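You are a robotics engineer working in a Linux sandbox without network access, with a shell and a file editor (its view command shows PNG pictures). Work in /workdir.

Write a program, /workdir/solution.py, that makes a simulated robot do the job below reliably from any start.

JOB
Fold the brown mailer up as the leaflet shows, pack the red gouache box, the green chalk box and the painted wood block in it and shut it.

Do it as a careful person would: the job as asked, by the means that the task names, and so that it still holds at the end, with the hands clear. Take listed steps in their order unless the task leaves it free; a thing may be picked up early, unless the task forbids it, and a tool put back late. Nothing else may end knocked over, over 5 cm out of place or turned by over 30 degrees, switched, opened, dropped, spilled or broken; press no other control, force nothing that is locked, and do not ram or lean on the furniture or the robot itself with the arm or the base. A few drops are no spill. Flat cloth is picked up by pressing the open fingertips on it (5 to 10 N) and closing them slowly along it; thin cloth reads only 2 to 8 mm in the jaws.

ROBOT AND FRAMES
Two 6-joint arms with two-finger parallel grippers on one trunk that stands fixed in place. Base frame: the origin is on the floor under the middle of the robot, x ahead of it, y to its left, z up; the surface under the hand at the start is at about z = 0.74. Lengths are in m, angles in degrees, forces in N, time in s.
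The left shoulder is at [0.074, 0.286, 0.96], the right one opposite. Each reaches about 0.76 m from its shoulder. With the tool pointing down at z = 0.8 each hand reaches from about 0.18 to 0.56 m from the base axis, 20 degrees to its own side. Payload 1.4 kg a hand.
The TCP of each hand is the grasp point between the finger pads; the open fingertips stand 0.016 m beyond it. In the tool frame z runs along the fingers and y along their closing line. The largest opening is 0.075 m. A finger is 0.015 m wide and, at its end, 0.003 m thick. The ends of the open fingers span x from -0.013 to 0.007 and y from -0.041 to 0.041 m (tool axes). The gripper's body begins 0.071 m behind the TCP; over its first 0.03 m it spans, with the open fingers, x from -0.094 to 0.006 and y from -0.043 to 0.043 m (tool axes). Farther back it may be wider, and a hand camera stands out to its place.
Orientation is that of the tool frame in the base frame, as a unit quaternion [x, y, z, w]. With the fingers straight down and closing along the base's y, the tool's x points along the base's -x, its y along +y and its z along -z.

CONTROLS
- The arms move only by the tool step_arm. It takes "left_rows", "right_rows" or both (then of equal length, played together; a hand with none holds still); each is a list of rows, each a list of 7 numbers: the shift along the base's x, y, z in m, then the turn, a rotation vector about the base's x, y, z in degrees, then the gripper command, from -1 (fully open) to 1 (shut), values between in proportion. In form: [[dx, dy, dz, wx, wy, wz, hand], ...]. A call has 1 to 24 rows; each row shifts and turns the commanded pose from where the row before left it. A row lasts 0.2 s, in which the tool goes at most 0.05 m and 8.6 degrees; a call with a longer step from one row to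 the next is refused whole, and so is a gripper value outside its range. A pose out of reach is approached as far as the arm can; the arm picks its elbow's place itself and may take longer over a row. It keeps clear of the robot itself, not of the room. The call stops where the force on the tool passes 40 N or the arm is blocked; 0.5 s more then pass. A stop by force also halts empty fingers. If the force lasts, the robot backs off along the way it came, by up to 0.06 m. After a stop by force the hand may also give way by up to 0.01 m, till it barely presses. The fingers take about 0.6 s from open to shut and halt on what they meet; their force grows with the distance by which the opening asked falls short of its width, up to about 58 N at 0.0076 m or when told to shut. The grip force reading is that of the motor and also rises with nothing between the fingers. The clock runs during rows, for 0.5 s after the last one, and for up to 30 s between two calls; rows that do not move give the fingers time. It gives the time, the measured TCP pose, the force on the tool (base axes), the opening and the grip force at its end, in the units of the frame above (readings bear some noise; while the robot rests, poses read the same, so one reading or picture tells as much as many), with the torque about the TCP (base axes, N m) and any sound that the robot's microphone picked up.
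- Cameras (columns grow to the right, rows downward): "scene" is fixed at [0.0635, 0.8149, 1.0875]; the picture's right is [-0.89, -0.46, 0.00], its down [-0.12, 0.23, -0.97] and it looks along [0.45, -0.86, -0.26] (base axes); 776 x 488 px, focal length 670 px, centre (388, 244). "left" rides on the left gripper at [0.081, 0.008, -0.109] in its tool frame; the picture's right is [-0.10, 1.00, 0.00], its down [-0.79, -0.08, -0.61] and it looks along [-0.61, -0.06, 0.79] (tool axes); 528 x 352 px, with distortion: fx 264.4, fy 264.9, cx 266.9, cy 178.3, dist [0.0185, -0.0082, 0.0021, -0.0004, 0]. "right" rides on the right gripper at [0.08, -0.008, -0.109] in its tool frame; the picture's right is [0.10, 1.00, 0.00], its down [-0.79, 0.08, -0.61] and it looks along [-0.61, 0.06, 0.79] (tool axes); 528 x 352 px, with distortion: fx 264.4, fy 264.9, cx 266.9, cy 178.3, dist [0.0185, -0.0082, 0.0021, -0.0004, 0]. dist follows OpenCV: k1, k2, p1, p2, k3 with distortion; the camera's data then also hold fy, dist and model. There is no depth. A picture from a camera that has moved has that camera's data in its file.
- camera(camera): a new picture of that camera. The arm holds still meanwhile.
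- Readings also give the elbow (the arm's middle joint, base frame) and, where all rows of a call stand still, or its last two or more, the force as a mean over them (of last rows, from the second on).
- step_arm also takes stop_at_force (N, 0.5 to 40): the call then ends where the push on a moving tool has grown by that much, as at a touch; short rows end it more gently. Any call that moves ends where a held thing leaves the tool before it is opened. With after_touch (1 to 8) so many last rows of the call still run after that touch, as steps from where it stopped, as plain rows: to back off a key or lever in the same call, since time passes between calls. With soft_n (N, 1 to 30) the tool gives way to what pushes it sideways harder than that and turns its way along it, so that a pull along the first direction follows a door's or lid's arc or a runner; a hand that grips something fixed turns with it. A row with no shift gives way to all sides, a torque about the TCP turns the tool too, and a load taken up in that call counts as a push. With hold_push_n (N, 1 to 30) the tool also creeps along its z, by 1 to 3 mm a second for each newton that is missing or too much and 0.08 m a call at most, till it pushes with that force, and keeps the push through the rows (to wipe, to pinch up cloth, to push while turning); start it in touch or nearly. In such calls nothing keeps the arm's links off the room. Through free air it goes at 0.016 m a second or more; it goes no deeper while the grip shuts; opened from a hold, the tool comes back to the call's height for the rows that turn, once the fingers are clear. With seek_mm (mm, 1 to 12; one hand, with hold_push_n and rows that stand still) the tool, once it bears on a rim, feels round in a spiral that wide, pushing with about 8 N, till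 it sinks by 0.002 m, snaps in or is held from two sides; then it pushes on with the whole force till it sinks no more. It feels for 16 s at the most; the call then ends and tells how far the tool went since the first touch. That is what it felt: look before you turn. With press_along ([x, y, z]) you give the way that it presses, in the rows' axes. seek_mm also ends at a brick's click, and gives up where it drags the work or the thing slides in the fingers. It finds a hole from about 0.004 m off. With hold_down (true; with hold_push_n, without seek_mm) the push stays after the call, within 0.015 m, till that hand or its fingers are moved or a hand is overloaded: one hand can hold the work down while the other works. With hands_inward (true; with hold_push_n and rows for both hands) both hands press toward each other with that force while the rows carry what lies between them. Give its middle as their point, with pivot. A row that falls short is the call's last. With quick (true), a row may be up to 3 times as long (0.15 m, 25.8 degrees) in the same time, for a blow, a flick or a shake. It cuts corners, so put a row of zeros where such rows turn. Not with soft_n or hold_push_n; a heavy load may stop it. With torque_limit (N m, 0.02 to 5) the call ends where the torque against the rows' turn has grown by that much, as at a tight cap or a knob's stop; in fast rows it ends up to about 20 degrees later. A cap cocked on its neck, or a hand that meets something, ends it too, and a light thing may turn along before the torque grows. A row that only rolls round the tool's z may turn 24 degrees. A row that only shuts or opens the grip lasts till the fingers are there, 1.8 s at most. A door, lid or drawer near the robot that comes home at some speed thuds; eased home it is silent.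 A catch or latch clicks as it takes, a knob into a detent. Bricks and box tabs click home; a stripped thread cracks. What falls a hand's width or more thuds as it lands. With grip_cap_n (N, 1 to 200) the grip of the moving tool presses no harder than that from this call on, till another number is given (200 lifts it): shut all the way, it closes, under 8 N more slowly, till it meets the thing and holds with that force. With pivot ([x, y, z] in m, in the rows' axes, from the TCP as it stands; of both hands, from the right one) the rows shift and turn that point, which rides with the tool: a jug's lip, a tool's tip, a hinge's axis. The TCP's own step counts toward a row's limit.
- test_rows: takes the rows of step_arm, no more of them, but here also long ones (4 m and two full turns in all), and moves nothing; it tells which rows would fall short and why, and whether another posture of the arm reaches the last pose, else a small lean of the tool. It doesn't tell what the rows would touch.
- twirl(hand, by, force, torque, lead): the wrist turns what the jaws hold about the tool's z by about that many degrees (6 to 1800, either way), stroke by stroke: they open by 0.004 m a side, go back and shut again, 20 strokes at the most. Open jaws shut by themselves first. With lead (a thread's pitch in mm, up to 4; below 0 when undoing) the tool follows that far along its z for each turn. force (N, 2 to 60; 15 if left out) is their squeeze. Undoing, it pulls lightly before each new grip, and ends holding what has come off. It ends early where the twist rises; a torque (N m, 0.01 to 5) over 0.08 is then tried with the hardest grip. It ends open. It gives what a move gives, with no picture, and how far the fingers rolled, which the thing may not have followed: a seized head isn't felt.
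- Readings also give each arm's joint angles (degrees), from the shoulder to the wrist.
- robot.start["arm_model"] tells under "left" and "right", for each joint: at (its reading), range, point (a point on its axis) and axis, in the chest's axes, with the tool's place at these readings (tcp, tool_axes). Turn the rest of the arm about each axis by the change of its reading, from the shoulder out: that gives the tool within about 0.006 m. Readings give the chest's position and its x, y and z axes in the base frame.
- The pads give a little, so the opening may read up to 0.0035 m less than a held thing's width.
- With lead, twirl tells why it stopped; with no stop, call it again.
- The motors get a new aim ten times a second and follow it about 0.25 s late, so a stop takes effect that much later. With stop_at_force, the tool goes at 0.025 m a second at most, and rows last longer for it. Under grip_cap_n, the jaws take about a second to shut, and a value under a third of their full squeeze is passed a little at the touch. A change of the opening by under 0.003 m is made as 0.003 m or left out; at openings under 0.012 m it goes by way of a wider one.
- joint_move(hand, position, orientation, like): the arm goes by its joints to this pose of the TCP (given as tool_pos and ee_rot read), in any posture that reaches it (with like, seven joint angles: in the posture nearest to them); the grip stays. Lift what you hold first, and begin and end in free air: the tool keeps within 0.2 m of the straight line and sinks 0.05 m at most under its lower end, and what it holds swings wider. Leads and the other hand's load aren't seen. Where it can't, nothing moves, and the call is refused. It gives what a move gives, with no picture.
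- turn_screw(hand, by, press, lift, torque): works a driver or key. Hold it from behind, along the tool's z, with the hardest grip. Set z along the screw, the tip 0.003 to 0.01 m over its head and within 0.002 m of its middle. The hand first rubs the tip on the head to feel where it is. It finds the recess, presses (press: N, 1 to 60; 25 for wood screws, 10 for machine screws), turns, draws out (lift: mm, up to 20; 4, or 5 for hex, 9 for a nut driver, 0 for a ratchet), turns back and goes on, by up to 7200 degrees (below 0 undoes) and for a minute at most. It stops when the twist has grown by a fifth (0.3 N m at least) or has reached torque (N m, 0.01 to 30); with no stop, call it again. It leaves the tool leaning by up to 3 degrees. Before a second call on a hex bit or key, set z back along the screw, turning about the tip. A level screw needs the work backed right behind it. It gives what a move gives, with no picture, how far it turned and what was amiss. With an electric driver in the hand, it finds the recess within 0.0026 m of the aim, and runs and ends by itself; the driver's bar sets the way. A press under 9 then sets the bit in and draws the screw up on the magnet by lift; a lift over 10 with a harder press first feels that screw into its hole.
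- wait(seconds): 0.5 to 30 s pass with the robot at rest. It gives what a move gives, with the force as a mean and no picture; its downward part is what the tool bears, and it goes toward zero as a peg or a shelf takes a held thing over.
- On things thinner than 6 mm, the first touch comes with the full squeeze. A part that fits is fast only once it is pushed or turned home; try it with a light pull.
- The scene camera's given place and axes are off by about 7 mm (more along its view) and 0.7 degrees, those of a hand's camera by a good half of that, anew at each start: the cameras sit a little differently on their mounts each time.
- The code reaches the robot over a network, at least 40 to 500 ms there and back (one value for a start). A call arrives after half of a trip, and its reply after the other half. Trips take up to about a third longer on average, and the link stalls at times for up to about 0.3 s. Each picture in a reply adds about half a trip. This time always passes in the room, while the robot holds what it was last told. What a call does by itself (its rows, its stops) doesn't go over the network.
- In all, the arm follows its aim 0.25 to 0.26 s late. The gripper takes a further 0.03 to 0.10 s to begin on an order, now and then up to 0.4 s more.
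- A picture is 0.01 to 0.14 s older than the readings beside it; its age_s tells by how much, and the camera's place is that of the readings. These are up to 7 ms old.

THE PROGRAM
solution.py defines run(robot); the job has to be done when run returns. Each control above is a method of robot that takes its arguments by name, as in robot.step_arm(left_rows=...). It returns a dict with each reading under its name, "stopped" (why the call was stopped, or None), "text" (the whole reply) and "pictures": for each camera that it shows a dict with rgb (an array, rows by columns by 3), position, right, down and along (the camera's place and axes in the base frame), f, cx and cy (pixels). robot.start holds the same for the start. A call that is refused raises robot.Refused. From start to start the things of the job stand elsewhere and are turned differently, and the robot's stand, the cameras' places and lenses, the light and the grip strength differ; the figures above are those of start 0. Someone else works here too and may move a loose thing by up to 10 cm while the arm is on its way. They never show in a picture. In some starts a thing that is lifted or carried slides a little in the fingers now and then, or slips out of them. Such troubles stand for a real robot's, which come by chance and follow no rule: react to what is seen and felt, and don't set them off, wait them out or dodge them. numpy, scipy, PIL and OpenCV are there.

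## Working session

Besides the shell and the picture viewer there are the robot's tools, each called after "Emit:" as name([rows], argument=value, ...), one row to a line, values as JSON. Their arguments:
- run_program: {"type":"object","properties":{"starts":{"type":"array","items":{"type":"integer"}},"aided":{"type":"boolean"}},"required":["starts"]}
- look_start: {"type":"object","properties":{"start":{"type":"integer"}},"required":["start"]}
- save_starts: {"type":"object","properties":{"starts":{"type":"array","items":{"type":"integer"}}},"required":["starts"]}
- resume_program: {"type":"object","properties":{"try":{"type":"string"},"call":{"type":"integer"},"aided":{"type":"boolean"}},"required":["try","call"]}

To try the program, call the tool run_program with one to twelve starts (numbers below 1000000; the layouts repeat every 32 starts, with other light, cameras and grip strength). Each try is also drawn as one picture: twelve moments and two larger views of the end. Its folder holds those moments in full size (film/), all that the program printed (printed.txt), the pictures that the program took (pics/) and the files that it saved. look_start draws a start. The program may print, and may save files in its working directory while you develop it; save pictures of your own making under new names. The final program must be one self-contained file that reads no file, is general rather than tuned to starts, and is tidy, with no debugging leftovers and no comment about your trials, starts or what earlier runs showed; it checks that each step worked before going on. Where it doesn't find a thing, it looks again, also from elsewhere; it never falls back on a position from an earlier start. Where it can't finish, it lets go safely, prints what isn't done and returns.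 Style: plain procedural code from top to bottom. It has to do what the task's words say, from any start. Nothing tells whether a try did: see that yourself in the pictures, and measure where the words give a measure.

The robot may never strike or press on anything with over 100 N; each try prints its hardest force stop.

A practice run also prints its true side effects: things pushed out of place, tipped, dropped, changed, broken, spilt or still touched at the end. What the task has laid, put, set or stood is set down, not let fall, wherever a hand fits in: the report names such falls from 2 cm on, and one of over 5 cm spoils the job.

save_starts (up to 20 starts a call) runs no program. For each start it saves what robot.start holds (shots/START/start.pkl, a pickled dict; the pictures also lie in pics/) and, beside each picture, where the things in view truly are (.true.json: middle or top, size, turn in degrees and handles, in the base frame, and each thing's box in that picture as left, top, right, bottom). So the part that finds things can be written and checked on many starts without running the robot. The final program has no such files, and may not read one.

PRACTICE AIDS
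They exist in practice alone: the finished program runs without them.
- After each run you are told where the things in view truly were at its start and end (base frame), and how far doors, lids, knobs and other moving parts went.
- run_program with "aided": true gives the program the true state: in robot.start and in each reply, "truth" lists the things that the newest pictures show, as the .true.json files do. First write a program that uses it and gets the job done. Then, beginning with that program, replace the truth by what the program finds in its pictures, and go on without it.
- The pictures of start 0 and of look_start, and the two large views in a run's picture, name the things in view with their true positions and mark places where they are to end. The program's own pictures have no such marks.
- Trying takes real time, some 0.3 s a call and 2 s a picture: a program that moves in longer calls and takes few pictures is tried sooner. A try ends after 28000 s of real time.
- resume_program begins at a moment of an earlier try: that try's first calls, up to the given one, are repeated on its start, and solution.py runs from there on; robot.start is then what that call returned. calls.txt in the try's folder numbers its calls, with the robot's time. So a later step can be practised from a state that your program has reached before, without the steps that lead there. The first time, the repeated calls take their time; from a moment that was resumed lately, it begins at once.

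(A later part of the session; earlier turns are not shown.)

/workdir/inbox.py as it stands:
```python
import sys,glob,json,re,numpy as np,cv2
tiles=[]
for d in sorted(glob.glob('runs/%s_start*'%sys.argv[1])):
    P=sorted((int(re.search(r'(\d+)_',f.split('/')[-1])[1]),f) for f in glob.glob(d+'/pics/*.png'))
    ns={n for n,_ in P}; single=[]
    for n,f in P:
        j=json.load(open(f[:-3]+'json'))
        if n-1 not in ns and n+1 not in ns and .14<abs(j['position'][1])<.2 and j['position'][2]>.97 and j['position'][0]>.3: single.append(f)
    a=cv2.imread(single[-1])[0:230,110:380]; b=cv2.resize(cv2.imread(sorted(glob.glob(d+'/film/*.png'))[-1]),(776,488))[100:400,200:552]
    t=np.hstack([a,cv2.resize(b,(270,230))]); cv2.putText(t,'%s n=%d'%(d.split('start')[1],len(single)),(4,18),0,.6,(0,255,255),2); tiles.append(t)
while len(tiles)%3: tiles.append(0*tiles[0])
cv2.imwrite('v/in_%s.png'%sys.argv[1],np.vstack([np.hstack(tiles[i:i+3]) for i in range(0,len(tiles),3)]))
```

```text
truly, parts that move: brown mailer left front ear turns from 90 (shut) to 0 (open) degrees: -0 at the start, -5.9 to 171.6 on the way, 89.5 at the end; brown mailer left wall top turns from 90 (shut) to 0 (open) degrees: 0 at the start, -1.4 to 87 on the way, 85.8 at the end; brown mailer left outer wall turns from 90 (shut) to 0 (open) degrees: -0 at the start, -0 to 93.3 on the way, 89.6 at the end; brown mailer left inner wall turns from 90 (shut) to 0 (open) degrees: 0 at the start, 0 to 126.8 on the way, 93.6 at the end; brown mailer right front ear turns from 90 (shut) to 0 (open) degrees: -0 at the start, -5.9 to 172 on the way, 89.5 at the end; brown mailer front wall turns from 90 (shut) to 0 (open) degrees: 0 at the start, 0 to 137.9 on the way, 89.4 at the end; brown mailer right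 inner wall turns from 90 (shut) to 0 (open) degrees: 0 at the start, 0 to 132.2 on the way, 86.3 at the end; brown mailer right wall top turns from 90 (shut) to 0 (open) degrees: 0 at the start, 0 to 94.1 on the way, 93.1 at the end
Done: finding the mailer
Done: making room on the table
Done: turning the blank
Done: lifting the front wall's edge
Done: folding the back wall
Done: folding the front wall
Done: turning the box
Done: folding the left ears
Done: folding the right ears
Done: locking the left side
Done: locking the right side
Done: packing the red gouache box
Done: packing the green chalk box
Done: packing the painted wood block
Done: folding the tuck
Done: folding the left wing
Done: folding the right wing
Done: shutting the lid

start 117: the program ran to its end; ended at 927 s after 452 calls; force stops 0; side effects: none; picture: runs/071_start117/film.png
truly, at the start (base frame, m): brown mailer middle [0.332, 0.041, 0.741], turned -87.0 degrees; red gouache box middle [0.261, -0.343, 0.748], turned 9.0 degrees; brown mailer inside top [0.336, 0.042, 0.743], turned -87.0 degrees; green chalk box middle [0.43, -0.35, 0.748], turned -45.0 degrees; painted wood block middle [0.371, 0.339, 0.748], turned -80.0 degrees; brown mailer right inner wall middle [0.342, -0.159, 0.741], turned to 0.0 degrees (shut 90.0, open 0.0); brown mailer right wall top middle [0.34, -0.122, 0.741], turned to 0.0 degrees (shut 90.0, open 0.0); brown mailer right outer wall middle [0.338, -0.084, 0.741], turned to -0.0 degrees (shut 90.0, open 0.0); brown mailer left outer wall middle [0.325, 0.167, 0.741], turned to -0.0 degrees (shut 90.0, open 0.0); brown mailer right front ear middle [0.248, -0.076, 0.741], turned to -0.0 degrees (shut 90.0, open 0.0); brown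 mailer left front ear middle [0.236, 0.149, 0.741], turned to -0.0 degrees (shut 90.0, open 0.0); brown mailer left wall top middle [0.323, 0.204, 0.741], turned to 0.0 degrees (shut 90.0, open 0.0); brown mailer left back ear middle [0.415, 0.158, 0.741], turned to 0.0 degrees (shut 90.0, open 0.0); brown mailer right back ear middle [0.427, -0.066, 0.741], turned to 0.0 degrees (shut 90.0, open 0.0); brown mailer front wall middle [0.241, 0.037, 0.741], turned to 0.0 degrees (shut 90.0, open 0.0); brown mailer left inner wall middle [0.321, 0.242, 0.741], turned to 0.0 degrees (shut 90.0, open 0.0)
truly, at the end (base frame, m): brown mailer right wall top middle [0.387, -0.09, 0.811], turned to 81.4 degrees (shut 90.0, open 0.0); brown mailer left wall top middle [0.404, 0.084, 0.811], turned to 85.4 degrees (shut 90.0, open 0.0); brown mailer right outer wall middle [0.387, -0.093, 0.776], turned to 89.7 degrees (shut 90.0, open 0.0); brown mailer left outer wall middle [0.405, 0.088, 0.776], turned to 89.6 degrees (shut 90.0, open 0.0); brown mailer right inner wall middle [0.387, -0.086, 0.778], turned to 97.9 degrees (shut 90.0, open 0.0); brown mailer left inner wall middle [0.404, 0.081, 0.777], turned to 94.0 degrees (shut 90.0, open 0.0); brown mailer right lid wing middle [0.39, -0.078, 0.783], turned to 98.6 degrees (shut 90.0, open 0.0); brown mailer left lid wing middle [0.405, 0.073, 0.783], turned to 97.4 degrees (shut 90.0, open 0.0); brown mailer lid middle [0.396, -0.003, 0.808], turned to 91.5 degrees (shut 90.0, open 0.0); brown mailer front wall middle [0.339, 0.003, 0.776], turned to 89.4 degrees (shut 90.0, open 0.0); brown mailer back wall middle [0.451, -0.008, 0.776], turned to 90.9 degrees (shut 90.0, open 0.0); yellow cloth middle [0.527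, -0.575, 0.761], its own corners [[0.469, -0.55, 0.741], [0.499, -0.66, 0.741], [0.558, -0.665, 0.741], [0.622, -0.463, 0.741]], 27% lying open; blue t-shirt middle [0.531, 0.588, 0.772], its own corners (two of the hem, then the upper outer ends) [[0.536, 0.509, 0.741], [0.527, 0.581, 0.741], [0.629, 0.637, 0.741], [0.454, 0.533, 0.741]], the middle of its top edge [0.553, 0.672, 0.745], 21% lying open
truly, parts that move: brown mailer right inner wall turns from 90 (shut) to 0 (open) degrees: 0 at the start, 0 to 136.4 on the way, 97.9 at the end; brown mailer right wall top turns from 90 (shut) to 0 (open) degrees: 0 at the start, 0 to 81.7 on the way, 81.4 at the end; brown mailer right outer wall turns from 90 (shut) to 0 (open) degrees: -0 at the start, -0 to 90.4 on the way, 89.7 at the end; brown mailer left outer wall turns from 90 (shut) to 0 (open) degrees: -0 at the start, -0 to 93 on the way, 89.6 at the end; brown mailer right front ear turns from 90 (shut) to 0 (open) degrees: -0 at the start, -5.2 to 171.2 on the way, 89.5 at the end; brown mailer left front ear turns from 90 (shut) to 0 (open) degrees: -0 at the start, -5.2 to 171.2 on the way, 89.5 at the end; brown mailer left wall top turns from 90 (shut) to 0 (open) degrees: 0 at the start, -1.3 to 86.7 on the way, 85.4 at the end; brown mailer left back ear turns from 90 (shut) to 0 (open) degrees: 0 at the start, -16.1 to 159.4 on the way, 89.5 at the end
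Done: finding the mailer
Done: making room on the table
Done: turning the blank
Done: lifting the front wall's edge
Done: folding the back wall
Done: folding the front wall
Done: turning the box
Done: folding the left ears
Done: folding the right ears
Done: locking the left side
Done: locking the right side
Done: packing the red gouache box
Done: packing the green chalk box
Done: packing the painted wood block
Done: folding the tuck
Done: folding the left wing
Done: folding the right wing
Done: shutting the lid

start 118: the program ran to its end; ended at 1149 s after 517 calls; force stops 0; side effects: none; picture: runs/071_start118/film.png
truly, at the start (base frame, m): brown mailer middle [0.5, 0.079, 0.741], turned -136.0 degrees; red gouache box middle [0.36, -0.296, 0.748], turned 22.0 degrees; brown mailer inside top [0.503, 0.076, 0.743], turned -136.0 degrees; green chalk box middle [0.593, -0.301, 0.748], turned -74.0 degrees; painted wood block middle [0.478, 0.335, 0.748], turned -82.0 degrees; brown mailer right front ear middle [0.357, 0.065, 0.741], turned to -0.0 degrees (shut 90.0, open 0.0); brown mailer right inner wall middle [0.356, -0.06, 0.741], turned to 0.0 degrees (shut 90.0, open 0.0); brown mailer front wall middle [0.437, 0.144, 0.741], turned to 0.0 degrees (shut 90.0, open 0.0); brown mailer right wall top middle [0.382, -0.035, 0.741], turned to 0.0 degrees (shut 90.0, open 0.0); brown mailer right outer wall middle [0.41, -0.008, 0.741], turned to -0.0 degrees (shut 90.0, open 0.0); brown mailer right back ear middle [0.481, -0.064, 0.741], turned to 0.0 degrees (shut 90.0, open 0.0); brown mailer right lid wing middle [0.55, -0.124, 0.741], turned to 0.0 degrees (shut 90.0, open 0.0); brown mailer left front ear middle [0.518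, 0.222, 0.741], turned to -0.0 degrees (shut 90.0, open 0.0); brown mailer back wall middle [0.563, 0.014, 0.741], turned to -0.0 degrees (shut 90.0, open 0.0); brown mailer left outer wall middle [0.59, 0.166, 0.741], turned to -0.0 degrees (shut 90.0, open 0.0); brown mailer lid middle [0.625, -0.051, 0.741], turned to -0.0 degrees (shut 90.0, open 0.0)
truly, at the end (base frame, m): brown mailer left wall top middle [0.399, 0.086, 0.81], turned to 92.7 degrees (shut 90.0, open 0.0); brown mailer right wall top middle [0.391, -0.089, 0.811], turned to 86.2 degrees (shut 90.0, open 0.0); brown mailer left outer wall middle [0.399, 0.089, 0.776], turned to 89.6 degrees (shut 90.0, open 0.0); brown mailer right outer wall middle [0.391, -0.092, 0.776], turned to 89.6 degrees (shut 90.0, open 0.0); brown mailer left inner wall middle [0.399, 0.082, 0.776], turned to 86.7 degrees (shut 90.0, open 0.0); brown mailer right inner wall middle [0.391, -0.085, 0.777], turned to 93.2 degrees (shut 90.0, open 0.0); brown mailer left lid wing middle [0.4, 0.074, 0.783], turned to 98.1 degrees (shut 90.0, open 0.0); brown mailer right lid wing middle [0.393, -0.077, 0.783], turned to 97.9 degrees (shut 90.0, open 0.0); brown mailer lid middle [0.395, -0.002, 0.808], turned to 91.3 degrees (shut 90.0, open 0.0); brown mailer front wall middle [0.338, 0.001, 0.776], turned to 89.3 degrees (shut 90.0, open 0.0); brown mailer back wall middle [0.451, -0.004, 0.776], turned to 91.1 degrees (shut 90.0, open 0.0)
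truly, parts that move: brown mailer right front ear turns from 90 (shut) to 0 (open) degrees: -0 at the start, -6.3 to 170.6 on the way, 89.5 at the end; brown mailer right inner wall turns from 90 (shut) to 0 (open) degrees: 0 at the start, 0 to 132.2 on the way, 93.2 at the end; brown mailer front wall turns from 90 (shut) to 0 (open) degrees: 0 at the start, 0 to 138.1 on the way, 89.3 at the end; brown mailer right wall top turns from 90 (shut) to 0 (open) degrees: 0 at the start, 0 to 87 on the way, 86.2 at the end; brown mailer right outer wall turns from 90 (shut) to 0 (open) degrees: -0 at the start, -0 to 90.4 on the way, 89.6 at the end; brown mailer right back ear turns from 90 (shut) to 0 (open) degrees: 0 at the start, -7.5 to 142.5 on the way, 89.5 at the end; brown mailer right lid wing turns from 90 (shut) to 0 (open) degrees: 0 at the start, -0.3 to 172 on the way, 97.9 at the end; brown mailer left front ear turns from 90 (shut) to 0 (open) degrees: -0 at the start, -6.3 to 172 on the way, 89.5 at the end
Done: finding the mailer
Done: making room on the table
Done: turning the blank
Done: lifting the front wall's edge
Done: folding the back wall
Done: folding the front wall
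Done: turning the box
Done: folding the left ears
Done: folding the right ears
Done: locking the left side
Done: locking the right side
Done: packing the red gouache box
Done: packing the green chalk box
Done: packing the painted wood block
Done: folding the tuck
Done: folding the left wing
Done: folding the right wing
Done: shutting the lid

start 119: the program ran to its end; ended at 619 s after 256 calls; force stops 0; side effects: none; picture: runs/071_start119/film.png
truly, at the start (base frame, m): brown mailer middle [0.32, 0.168, 0.741], turned -131.0 degrees; red gouache box middle [0.222, -0.162, 0.748], turned -136.0 degrees; brown mailer inside top [0.323, 0.165, 0.743], turned -131.0 degrees; green chalk box middle [0.351, -0.154, 0.748], turned -6.0 degrees; painted wood block middle [0.287, 0.491, 0.748], turned -59.0 degrees; brown mailer right back ear middle [0.315, 0.024, 0.741], turned to 0.0 degrees (shut 90.0, open 0.0); brown mailer right wall top middle [0.214, 0.044, 0.741], turned to 0.0 degrees (shut 90.0, open 0.0); brown mailer right inner wall middle [0.19, 0.016, 0.741], turned to 0.0 degrees (shut 90.0, open 0.0); brown mailer right outer wall middle [0.239, 0.073, 0.741], turned to -0.0 degrees (shut 90.0, open 0.0); brown mailer right lid wing middle [0.388, -0.03, 0.741], turned to 0.0 degrees (shut 90.0, open 0.0); brown mailer back wall middle [0.39, 0.108, 0.741], turned to -0.0 degrees (shut 90.0, open 0.0); brown mailer right front ear middle [0.179, 0.141, 0.741], turned to -0.0 degrees (shut 90.0, open 0.0); brown mailer lid middle [0.457, 0.05, 0.741], turned to -0.0 degrees (shut 90.0, open 0.0); brown mailer left front ear middle [0.326, 0.312, 0.741], turned to -0.0 degrees (shut 90.0, open 0.0); brown mailer front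 wall middle [0.252, 0.227, 0.741], turned to 0.0 degrees (shut 90.0, open 0.0); brown mailer left outer wall middle [0.402, 0.263, 0.741], turned to -0.0 degrees (shut 90.0, open 0.0)
truly, at the end (base frame, m): brown mailer middle [0.406, 0.085, 0.741], turned -179.0 degrees; red gouache box middle [0.409, -0.367, 0.748], turned -180.0 degrees; green chalk box middle [0.384, -0.471, 0.748], turned 1.0 degrees; painted wood block middle [0.287, 0.491, 0.748], turned -59.0 degrees; brown mailer front wall middle [0.405, 0.145, 0.775], turned to 82.8 degrees (shut 90.0, open 0.0); brown mailer right front ear middle [0.292, 0.144, 0.774], turned to -0.8 degrees (shut 90.0, open 0.0); yellow cloth middle [0.528, -0.433, 0.758], its own corners [[0.473, -0.409, 0.741], [0.502, -0.517, 0.741], [0.566, -0.529, 0.741], [0.616, -0.313, 0.741]], 27% lying open; brown mailer left front ear middle [0.517, 0.148, 0.774], turned to -0.8 degrees (shut 90.0, open 0.0); brown mailer tuck flap middle [0.408, -0.012, 0.947], turned to 7.4 degrees (shut 90.0, open 0.0); brown mailer right outer wall middle [0.28, 0.082, 0.742], turned to 0.0 degrees (shut 90.0, open 0.0); brown mailer right lid wing middle [0.302, 0.0, 0.863], turned to 0.1 degrees (shut 90.0, open 0.0); brown mailer lid middle [0.407, 0.002, 0.863], turned to 0.1 degrees (shut 90.0, open 0.0); brown mailer right wall top middle [0.242, 0.082, 0.742], turned to 0.0 degrees (shut 90.0, open 0.0); brown mailer right inner wall middle [0.205, 0.081, 0.742], turned to -0.0 degrees (shut 90.0, open 0.0); brown mailer back wall middle [0.407, 0.021, 0.775], turned to 78.0 degrees (shut 90.0, open 0.0); brown mailer right back ear middle [0.294, 0.019, 0.774], turned to -0.9 degrees (shut 90.0, open 0.0)
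truly, parts that move: brown mailer right back ear turns from 90 (shut) to 0 (open) degrees: 0 at the start, -0.9 to 0 on the way, -0.9 at the end; brown mailer right wall top turns from 90 (shut) to 0 (open) degrees: 0 at the start, 0 to 0 on the way, 0 at the end; brown mailer right inner wall turns from 90 (shut) to 0 (open) degrees: 0 at the start, 0 to 0 on the way, -0 at the end; brown mailer right outer wall turns from 90 (shut) to 0 (open) degrees: -0 at the start, -0 to 0.7 on the way, 0 at the end; brown mailer right lid wing turns from 90 (shut) to 0 (open) degrees: 0 at the start, 0 to 0.1 on the way, 0.1 at the end; brown mailer back wall turns from 90 (shut) to 0 (open) degrees: -0 at the start, -0 to 139.7 on the way, 78 at the end; brown mailer right front ear turns from 90 (shut) to 0 (open) degrees: -0 at the start, -8.9 to -0 on the way, -0.8 at the end; brown mailer lid turns from 90 (shut) to 0 (open) degrees: -0 at the start, -0.2 to 7.4 on the way, 0.1 at the end
Done: finding the mailer
Done: making room on the table
Done: turning the blank
Done: lifting the front wall's edge
Done: folding the back wall
Not done: folding the front wall, turning the box, folding the left ears, folding the right ears, locking the left side, locking the right side, packing the red gouache box, packing the green chalk box, packing the painted wood block, folding the tuck, folding the left wing, folding the right wing, shutting the lid

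start 120: the program ran to its end; ended at 1169 s after 445 calls; force stops 0; side effects: none; picture: runs/071_start120/film.png
truly, at the start (base frame, m): brown mailer middle [0.423, 0.075, 0.741], turned -122.0 degrees; red gouache box middle [0.396, -0.319, 0.748], turned 3.0 degrees; brown mailer inside top [0.426, 0.073, 0.743], turned -122.0 degrees; green chalk box middle [0.546, -0.266, 0.748], turned 116.0 degrees; painted wood block middle [0.459, 0.414, 0.748], turned 106.0 degrees; brown mailer right inner wall middle [0.317, -0.096, 0.741], turned to 0.0 degrees (shut 90.0, open 0.0); brown mailer right wall top middle [0.337, -0.064, 0.741], turned to 0.0 degrees (shut 90.0, open 0.0); brown mailer right outer wall middle [0.357, -0.032, 0.741], turned to -0.0 degrees (shut 90.0, open 0.0); brown mailer right back ear middle [0.44, -0.068, 0.741], turned to 0.0 degrees (shut 90.0, open 0.0); brown mailer right front ear middle [0.287, 0.026, 0.741], turned to -0.0 degrees (shut 90.0, open 0.0); brown mailer front wall middle [0.346, 0.123, 0.741], turned to 0.0 degrees (shut 90.0, open 0.0); brown mailer left front ear middle [0.406, 0.218, 0.741], turned to -0.0 degrees (shut 90.0, open 0.0); brown mailer right lid wing middle [0.521, -0.11, 0.741], turned to 0.0 degrees (shut 90.0, open 0.0); brown mailer back wall middle [0.5, 0.027, 0.741], turned to -0.0 degrees (shut 90.0, open 0.0); brown mailer left outer wall middle [0.489, 0.181, 0.741], turned to -0.0 degrees (shut 90.0, open 0.0); brown mailer left wall top middle [0.509, 0.214, 0.741], turned to 0.0 degrees (shut 90.0, open 0.0)
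truly, at the end (base frame, m): brown mailer right wall top middle [0.38, -0.091, 0.81], turned to 93.0 degrees (shut 90.0, open 0.0); brown mailer left wall top middle [0.399, 0.084, 0.811], turned to 84.6 degrees (shut 90.0, open 0.0); brown mailer right outer wall middle [0.38, -0.094, 0.776], turned to 89.6 degrees (shut 90.0, open 0.0); brown mailer right inner wall middle [0.38, -0.087, 0.776], turned to 86.4 degrees (shut 90.0, open 0.0); brown mailer right lid wing middle [0.383, -0.079, 0.783], turned to 98.7 degrees (shut 90.0, open 0.0); brown mailer left outer wall middle [0.4, 0.087, 0.776], turned to 89.6 degrees (shut 90.0, open 0.0); brown mailer left inner wall middle [0.399, 0.08, 0.777], turned to 94.7 degrees (shut 90.0, open 0.0); brown mailer left lid wing middle [0.4, 0.071, 0.783], turned to 98.6 degrees (shut 90.0, open 0.0); brown mailer lid middle [0.39, -0.004, 0.808], turned to 91.5 degrees (shut 90.0, open 0.0); brown mailer front wall middle [0.333, 0.003, 0.776], turned to 89.4 degrees (shut 90.0, open 0.0); brown mailer back wall middle [0.445, -0.01, 0.776], turned to 91.0 degrees (shut 90.0, open 0.0); yellow cloth middle [0.627, -0.525, 0.761], its own corners [[0.569, -0.5, 0.741], [0.599, -0.61, 0.741], [0.658, -0.615, 0.741], [0.722, -0.413, 0.741]], 27% lying open
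truly, parts that move: brown mailer right inner wall turns from 90 (shut) to 0 (open) degrees: 0 at the start, 0 to 134.4 on the way, 86.4 at the end; brown mailer right wall top turns from 90 (shut) to 0 (open) degrees: 0 at the start, -0.5 to 94.1 on the way, 93 at the end; brown mailer right outer wall turns from 90 (shut) to 0 (open) degrees: -0 at the start, -0.1 to 90.4 on the way, 89.6 at the end; brown mailer right back ear turns from 90 (shut) to 0 (open) degrees: 0 at the start, -12.1 to 150.7 on the way, 89.5 at the end; brown mailer right front ear turns from 90 (shut) to 0 (open) degrees: -0 at the start, -6.1 to 171.7 on the way, 89.5 at the end; brown mailer front wall turns from 90 (shut) to 0 (open) degrees: 0 at the start, 0 to 138 on the way, 89.4 at the end; brown mailer left front ear turns from 90 (shut) to 0 (open) degrees: -0 at the start, -6.1 to 170.6 on the way, 89.5 at the end; brown mailer right lid wing turns from 90 (shut) to 0 (open) degrees: 0 at the start, -0.1 to 172 on the way, 98.7 at the end
Done: finding the mailer
Done: making room on the table
Done: turning the blank
Done: lifting the front wall's edge
Done: folding the back wall
Done: folding the front wall
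Done: turning the box
Done: folding the left ears
Done: folding the right ears
Done: locking the left side
Done: locking the right side
Done: packing the red gouache box
Done: packing the green chalk box
Done: packing the painted wood block
Done: folding the tuck
Done: folding the left wing
Done: folding the right wing
Done: shutting the lid

start 121: the program ran to its end; ended at 988 s after 436 calls; force stops 0; side effects: none; picture: runs/071_start121/film.png
truly, at the start (base frame, m): brown mailer middle [0.405, 0.103, 0.741], turned -127.0 degrees; red gouache box middle [0.272, -0.252, 0.748], turned -105.0 degrees; brown mailer inside top [0.408, 0.101, 0.743], turned -127.0 degrees; green chalk box middle [0.492, -0.27, 0.748], turned -72.0 degrees; painted wood block middle [0.377, 0.397, 0.748], turned -13.0 degrees; brown mailer right inner wall middle [0.286, -0.058, 0.741], turned to 0.0 degrees (shut 90.0, open 0.0); brown mailer front wall middle [0.332, 0.157, 0.741], turned to 0.0 degrees (shut 90.0, open 0.0); brown mailer right wall top middle [0.308, -0.028, 0.741], turned to 0.0 degrees (shut 90.0, open 0.0); brown mailer right front ear middle [0.266, 0.066, 0.741], turned to -0.0 degrees (shut 90.0, open 0.0); brown mailer right outer wall middle [0.33, 0.002, 0.741], turned to -0.0 degrees (shut 90.0, open 0.0); brown mailer left front ear middle [0.4, 0.247, 0.741], turned to -0.0 degrees (shut 90.0, open 0.0); brown mailer right back ear middle [0.41, -0.041, 0.741], turned to 0.0 degrees (shut 90.0, open 0.0); brown mailer left outer wall middle [0.48, 0.204, 0.741], turned to -0.0 degrees (shut 90.0, open 0.0); brown mailer back wall middle [0.478, 0.049, 0.741], turned to -0.0 degrees (shut 90.0, open 0.0); brown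 mailer left wall top middle [0.502, 0.234, 0.741], turned to 0.0 degrees (shut 90.0, open 0.0); brown mailer right lid wing middle [0.487, -0.089, 0.741], turned to 0.0 degrees (shut 90.0, open 0.0)
truly, at the end (base frame, m): brown mailer left wall top middle [0.409, 0.091, 0.811], turned to 85.7 degrees (shut 90.0, open 0.0); brown mailer right wall top middle [0.395, -0.084, 0.81], turned to 93.0 degrees (shut 90.0, open 0.0); brown mailer left outer wall middle [0.41, 0.094, 0.776], turned to 89.6 degrees (shut 90.0, open 0.0); brown mailer left inner wall middle [0.409, 0.087, 0.777], turned to 93.7 degrees (shut 90.0, open 0.0); brown mailer right outer wall middle [0.395, -0.087, 0.776], turned to 89.6 degrees (shut 90.0, open 0.0); brown mailer left lid wing middle [0.41, 0.079, 0.783], turned to 98.1 degrees (shut 90.0, open 0.0); brown mailer right lid wing middle [0.398, -0.072, 0.783], turned to 98.0 degrees (shut 90.0, open 0.0); brown mailer lid middle [0.403, 0.003, 0.808], turned to 91.5 degrees (shut 90.0, open 0.0); brown mailer front wall middle [0.346, 0.008, 0.776], turned to 89.4 degrees (shut 90.0, open 0.0); yellow cloth middle [0.577, -0.525, 0.761], its own corners [[0.519, -0.5, 0.741], [0.549, -0.61, 0.741], [0.608, -0.615, 0.741], [0.672, -0.413, 0.741]], 27% lying open; brown mailer back wall middle [0.458, -0.001, 0.776], turned to 90.9 degrees (shut 90.0, open 0.0)
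truly, parts that move: brown mailer right inner wall turns from 90 (shut) to 0 (open) degrees: 0 at the start, 0 to 132.5 on the way, 86.4 at the end; brown mailer front wall turns from 90 (shut) to 0 (open) degrees: 0 at the start, 0 to 139.1 on the way, 89.4 at the end; brown mailer right wall top turns from 90 (shut) to 0 (open) degrees: 0 at the start, 0 to 94 on the way, 93 at the end; brown mailer right front ear turns from 90 (shut) to 0 (open) degrees: -0 at the start, -8.2 to 170.5 on the way, 89.5 at the end; brown mailer right outer wall turns from 90 (shut) to 0 (open) degrees: -0 at the start, -0 to 90.4 on the way, 89.6 at the end; brown mailer left front ear turns from 90 (shut) to 0 (open) degrees: -0 at the start, -8.2 to 169.8 on the way, 89.5 at the end; brown mailer right back ear turns from 90 (shut) to 0 (open) degrees: 0 at the start, -11.9 to 152.5 on the way, 89.5 at the end; brown mailer left outer wall turns from 90 (shut) to 0 (open) degrees: -0 at the start, -0 to 92.8 on the way, 89.6 at the end
Done: finding the mailer
Done: making room on the table
Done: turning the blank
Done: lifting the front wall's edge
Done: folding the back wall
Done: folding the front wall
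Done: turning the box
Done: folding the left ears
Done: folding the right ears
Done: locking the left side
Done: locking the right side
Done: packing the red gouache box
Done: packing the green chalk box
Done: packing the painted wood block
Done: folding the tuck
Done: folding the left wing
Done: folding the right wing
Done: shutting the lid
```

```bash
cd /workdir; cmp solution.py final_070.py; grep -v '^$' runs/071_start119/printed.txt | cut -c1-150; ls runs/071_start119/pics | grep png | tr '\n' ' '; python3 inbox.py 070 >/dev/null; tail -130 runs/071_start119/calls.txt | awk '{printf "%s:%s:%s ",$1,$2,substr($4,1,4)}'
```

```text
Done: finding the mailer
Done: making room on the table
Done: turning the blank
Done: lifting the front wall's edge
Done: folding the back wall
Not done: folding the front wall, turning the box, folding the left ears, folding the right ears, locking the left side, locking the right side, packi
000_left.png 000_right.png 000_scene.png 002_left.png 003_right.png 006_left.png 007_right.png 010_left.png 011_right.png 013_left.png 014_right.png 017_left.png 018_right.png 020_left.png 021_right.png 024_left.png 025_right.png 027_left.png 028_right.png 031_left.png 032_right.png 034_left.png 035_right.png 037_left.png 038_right.png 041_left.png 042_right.png 045_left.png 046_right.png 048_left.png 049_right.png 052_left.png 053_right.png 058_right.png 069_right.png 078_left.png 079_right.png 089_left.png 090_right.png 100_left.png 101_right.png 117_left.png 118_right.png 148_left.png 149_right.png 162_left.png 163_right.png 176_left.png 177_right.png 190_left.png 191_right.png 204_left.png 205_right.png 224_left.png 225_right.png 227_left.png 228_right.png 230_left.png 231_right.png 243_left.png 244_right.png 257_left.png 258_right.png 270_left.png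 271_right.png 283_left.png 284_right.png 127:264.5:wait 128:266.5:step 129:268.7:step 130:273.9:step 131:276.5:step 132:276.6:came 133:276.7:came 134:280.1:step 135:285.5:step 136:288.7:step 137:291.0:step 138:294.2:step 139:299.7:wait 140:301.7:step 141:304.0:step 142:309.2:step 143:311.8:step 144:311.9:came 145:312.0:came 146:315.4:step 147:320.8:step 148:324.0:step 149:326.2:step 150:329.4:step 151:335.0:wait 152:337.0:step 153:339.4:step 154:344.7:step 155:347.3:step 156:347.3:came 157:347.5:came 158:350.9:step 159:356.3:step 160:359.5:step 161:361.7:step 162:364.9:step 163:370.4:wait 164:372.4:step 165:374.6:step 166:379.8:step 167:382.4:step 168:382.5:came 169:382.6:came 170:386.2:step 171:391.6:step 172:394.8:step 173:397.0:step 174:400.2:step 175:405.8:wait 176:407.8:step 177:409.9:step 178:415.1:step 179:417.4:step 180:418.3:step 181:419.7:step 182:421.9:step 183:423.0:step 184:424.8:step 185:426.0:step 186:426.1:came 187:426.2:came 188:429.6:step 189:429.7:came 190:429.8:came 191:434.6:step 192:434.6:came 193:434.8:came 194:438.2:step 195:443.6:step 196:446.8:step 197:449.0:step 198:452.3:step 199:457.9:wait 200:459.9:step 201:462.0:step 202:467.2:step 203:469.9:step 204:470.0:came 205:470.1:came 206:473.6:step 207:479.0:step 208:482.2:step 209:484.4:step 210:487.6:step 211:493.2:wait 212:495.2:step 213:497.4:step 214:502.8:step 215:505.5:step 216:505.6:came 217:505.7:came 218:509.4:step 219:515.0:step 220:518.1:step 221:520.4:step 222:523.5:step 223:529.1:wait 224:531.1:step 225:533.3:step 226:538.5:step 227:541.1:step 228:541.2:came 229:541.3:came 230:544.9:step 231:550.3:step 232:553.5:step 233:555.7:step 234:558.9:step 235:564.5:wait 236:566.5:step 237:568.7:step 238:573.9:step 239:576.5:step 240:576.5:came 241:576.7:came 242:580.2:step 243:585.6:step 244:588.8:step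 245:591.0:step 246:594.2:step 247:599.8:wait 248:601.8:step 249:604.0:step 250:609.2:step 251:611.5:step 252:612.4:step 253:613.8:step 254:615.8:step 255:616.8:step 256:618.6:step 
```

View /workdir/runs/071_start119/film.png

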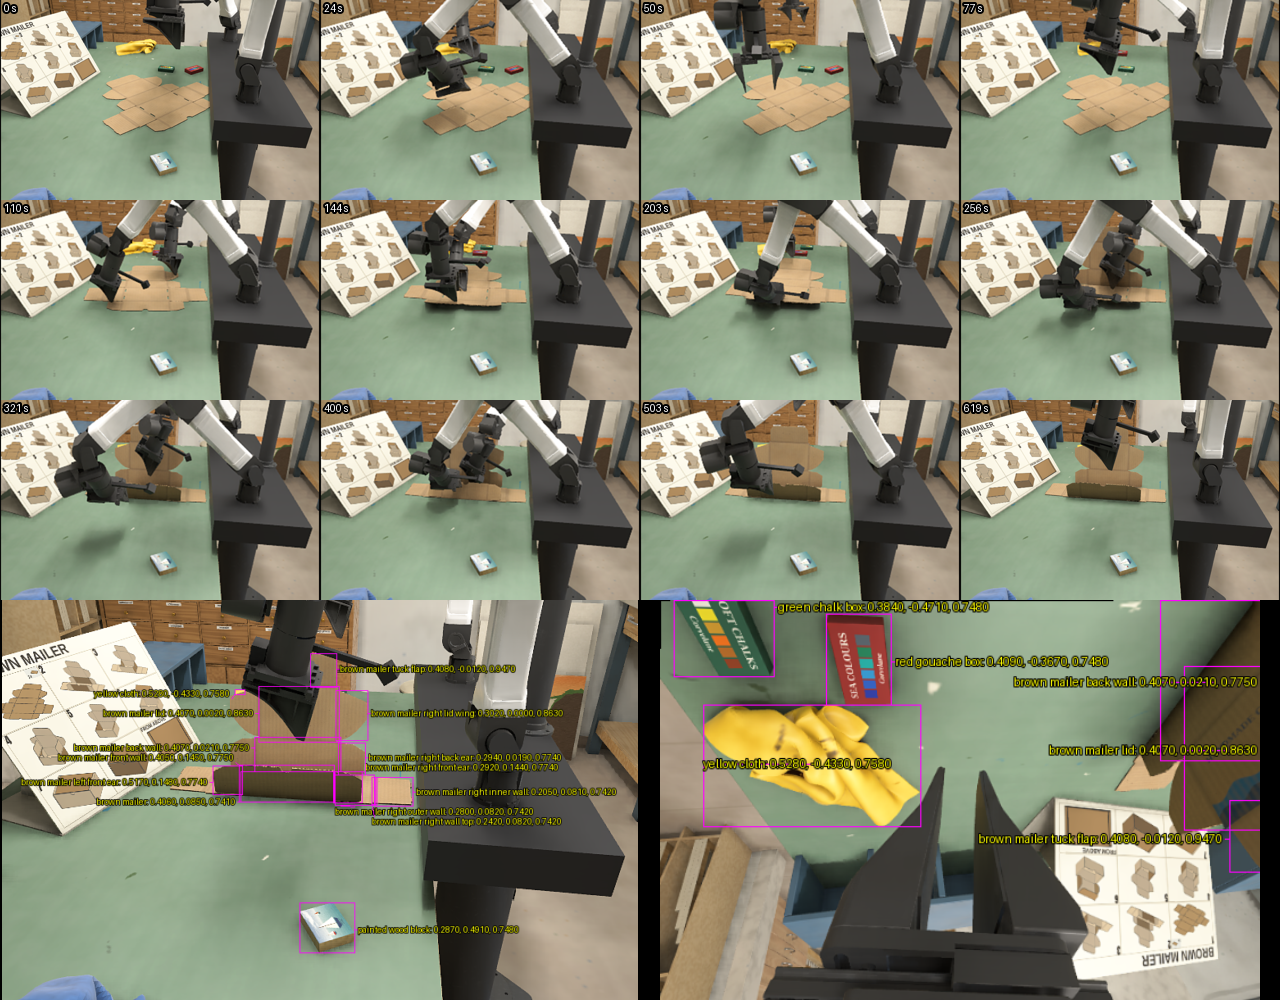

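```bash
cd /workdir && ls && cmp solution.py final_070.py && echo same
```

```text
__pycache__
acts.py
avg.py
body.py
build.py
cal1.py
cal10.py
cal2.py
cal3.py
cal4.py
cal5.py
cal6.py
cal7.py
cal8.py
cal9.py
cal_obs.pkl
clr.py
col.py
crest.py
dev.py
devrun.py
dry.py
drys
ed.py
env.py
exp1.py
exp2.py
exp3.py
exp4.py
final.py
final_066.py
final_070.py
fing.py
fing2.py
fit0.py
flaps.pkl
fr.py
fr2.py
g1.py
g2.py
geo.py
gre.pkl
guard.py
head.txt
in1.py
in2.py
inbox.py
it1.py
it2.py
it3.py
it4.py
k1.py
k2.py
kin0.py
lag.py
last
lifts.py
lk.py
lk2.py
lk3.py
loc.py
motion.py
motion_062.py
motion_v1.py
mv1.py
p.py
pai.pkl
par
pics
plot.py
rect.py
red.pkl
runs
seg
sheet.py
shots
shut.pkl
sim.py
solution.py
start0
states
steps.py
steps_062.py
steps_063.py
steps_065.py
steps_066.py
steps_070.py
steps_v1.py
summ
t1.py
t10.py
t11.py
t12.py
t13.py
t14.py
t1b.py
t2.py
t20.py
t21.py
t22.py
t23.py
t24.py
t25.py
t26.py
t27.py
t28.py
t29.py
t3.py
t30.py
t4.py
t5.py
t6.py
t7.py
t8.py
t9.py
tuck.pkl
undefined.py
v
vision.py
vision_062.py
vision_v1.py
vt.py
vt2.py
wing+1.pkl
wing-1.pkl
wrapper.py
same
```

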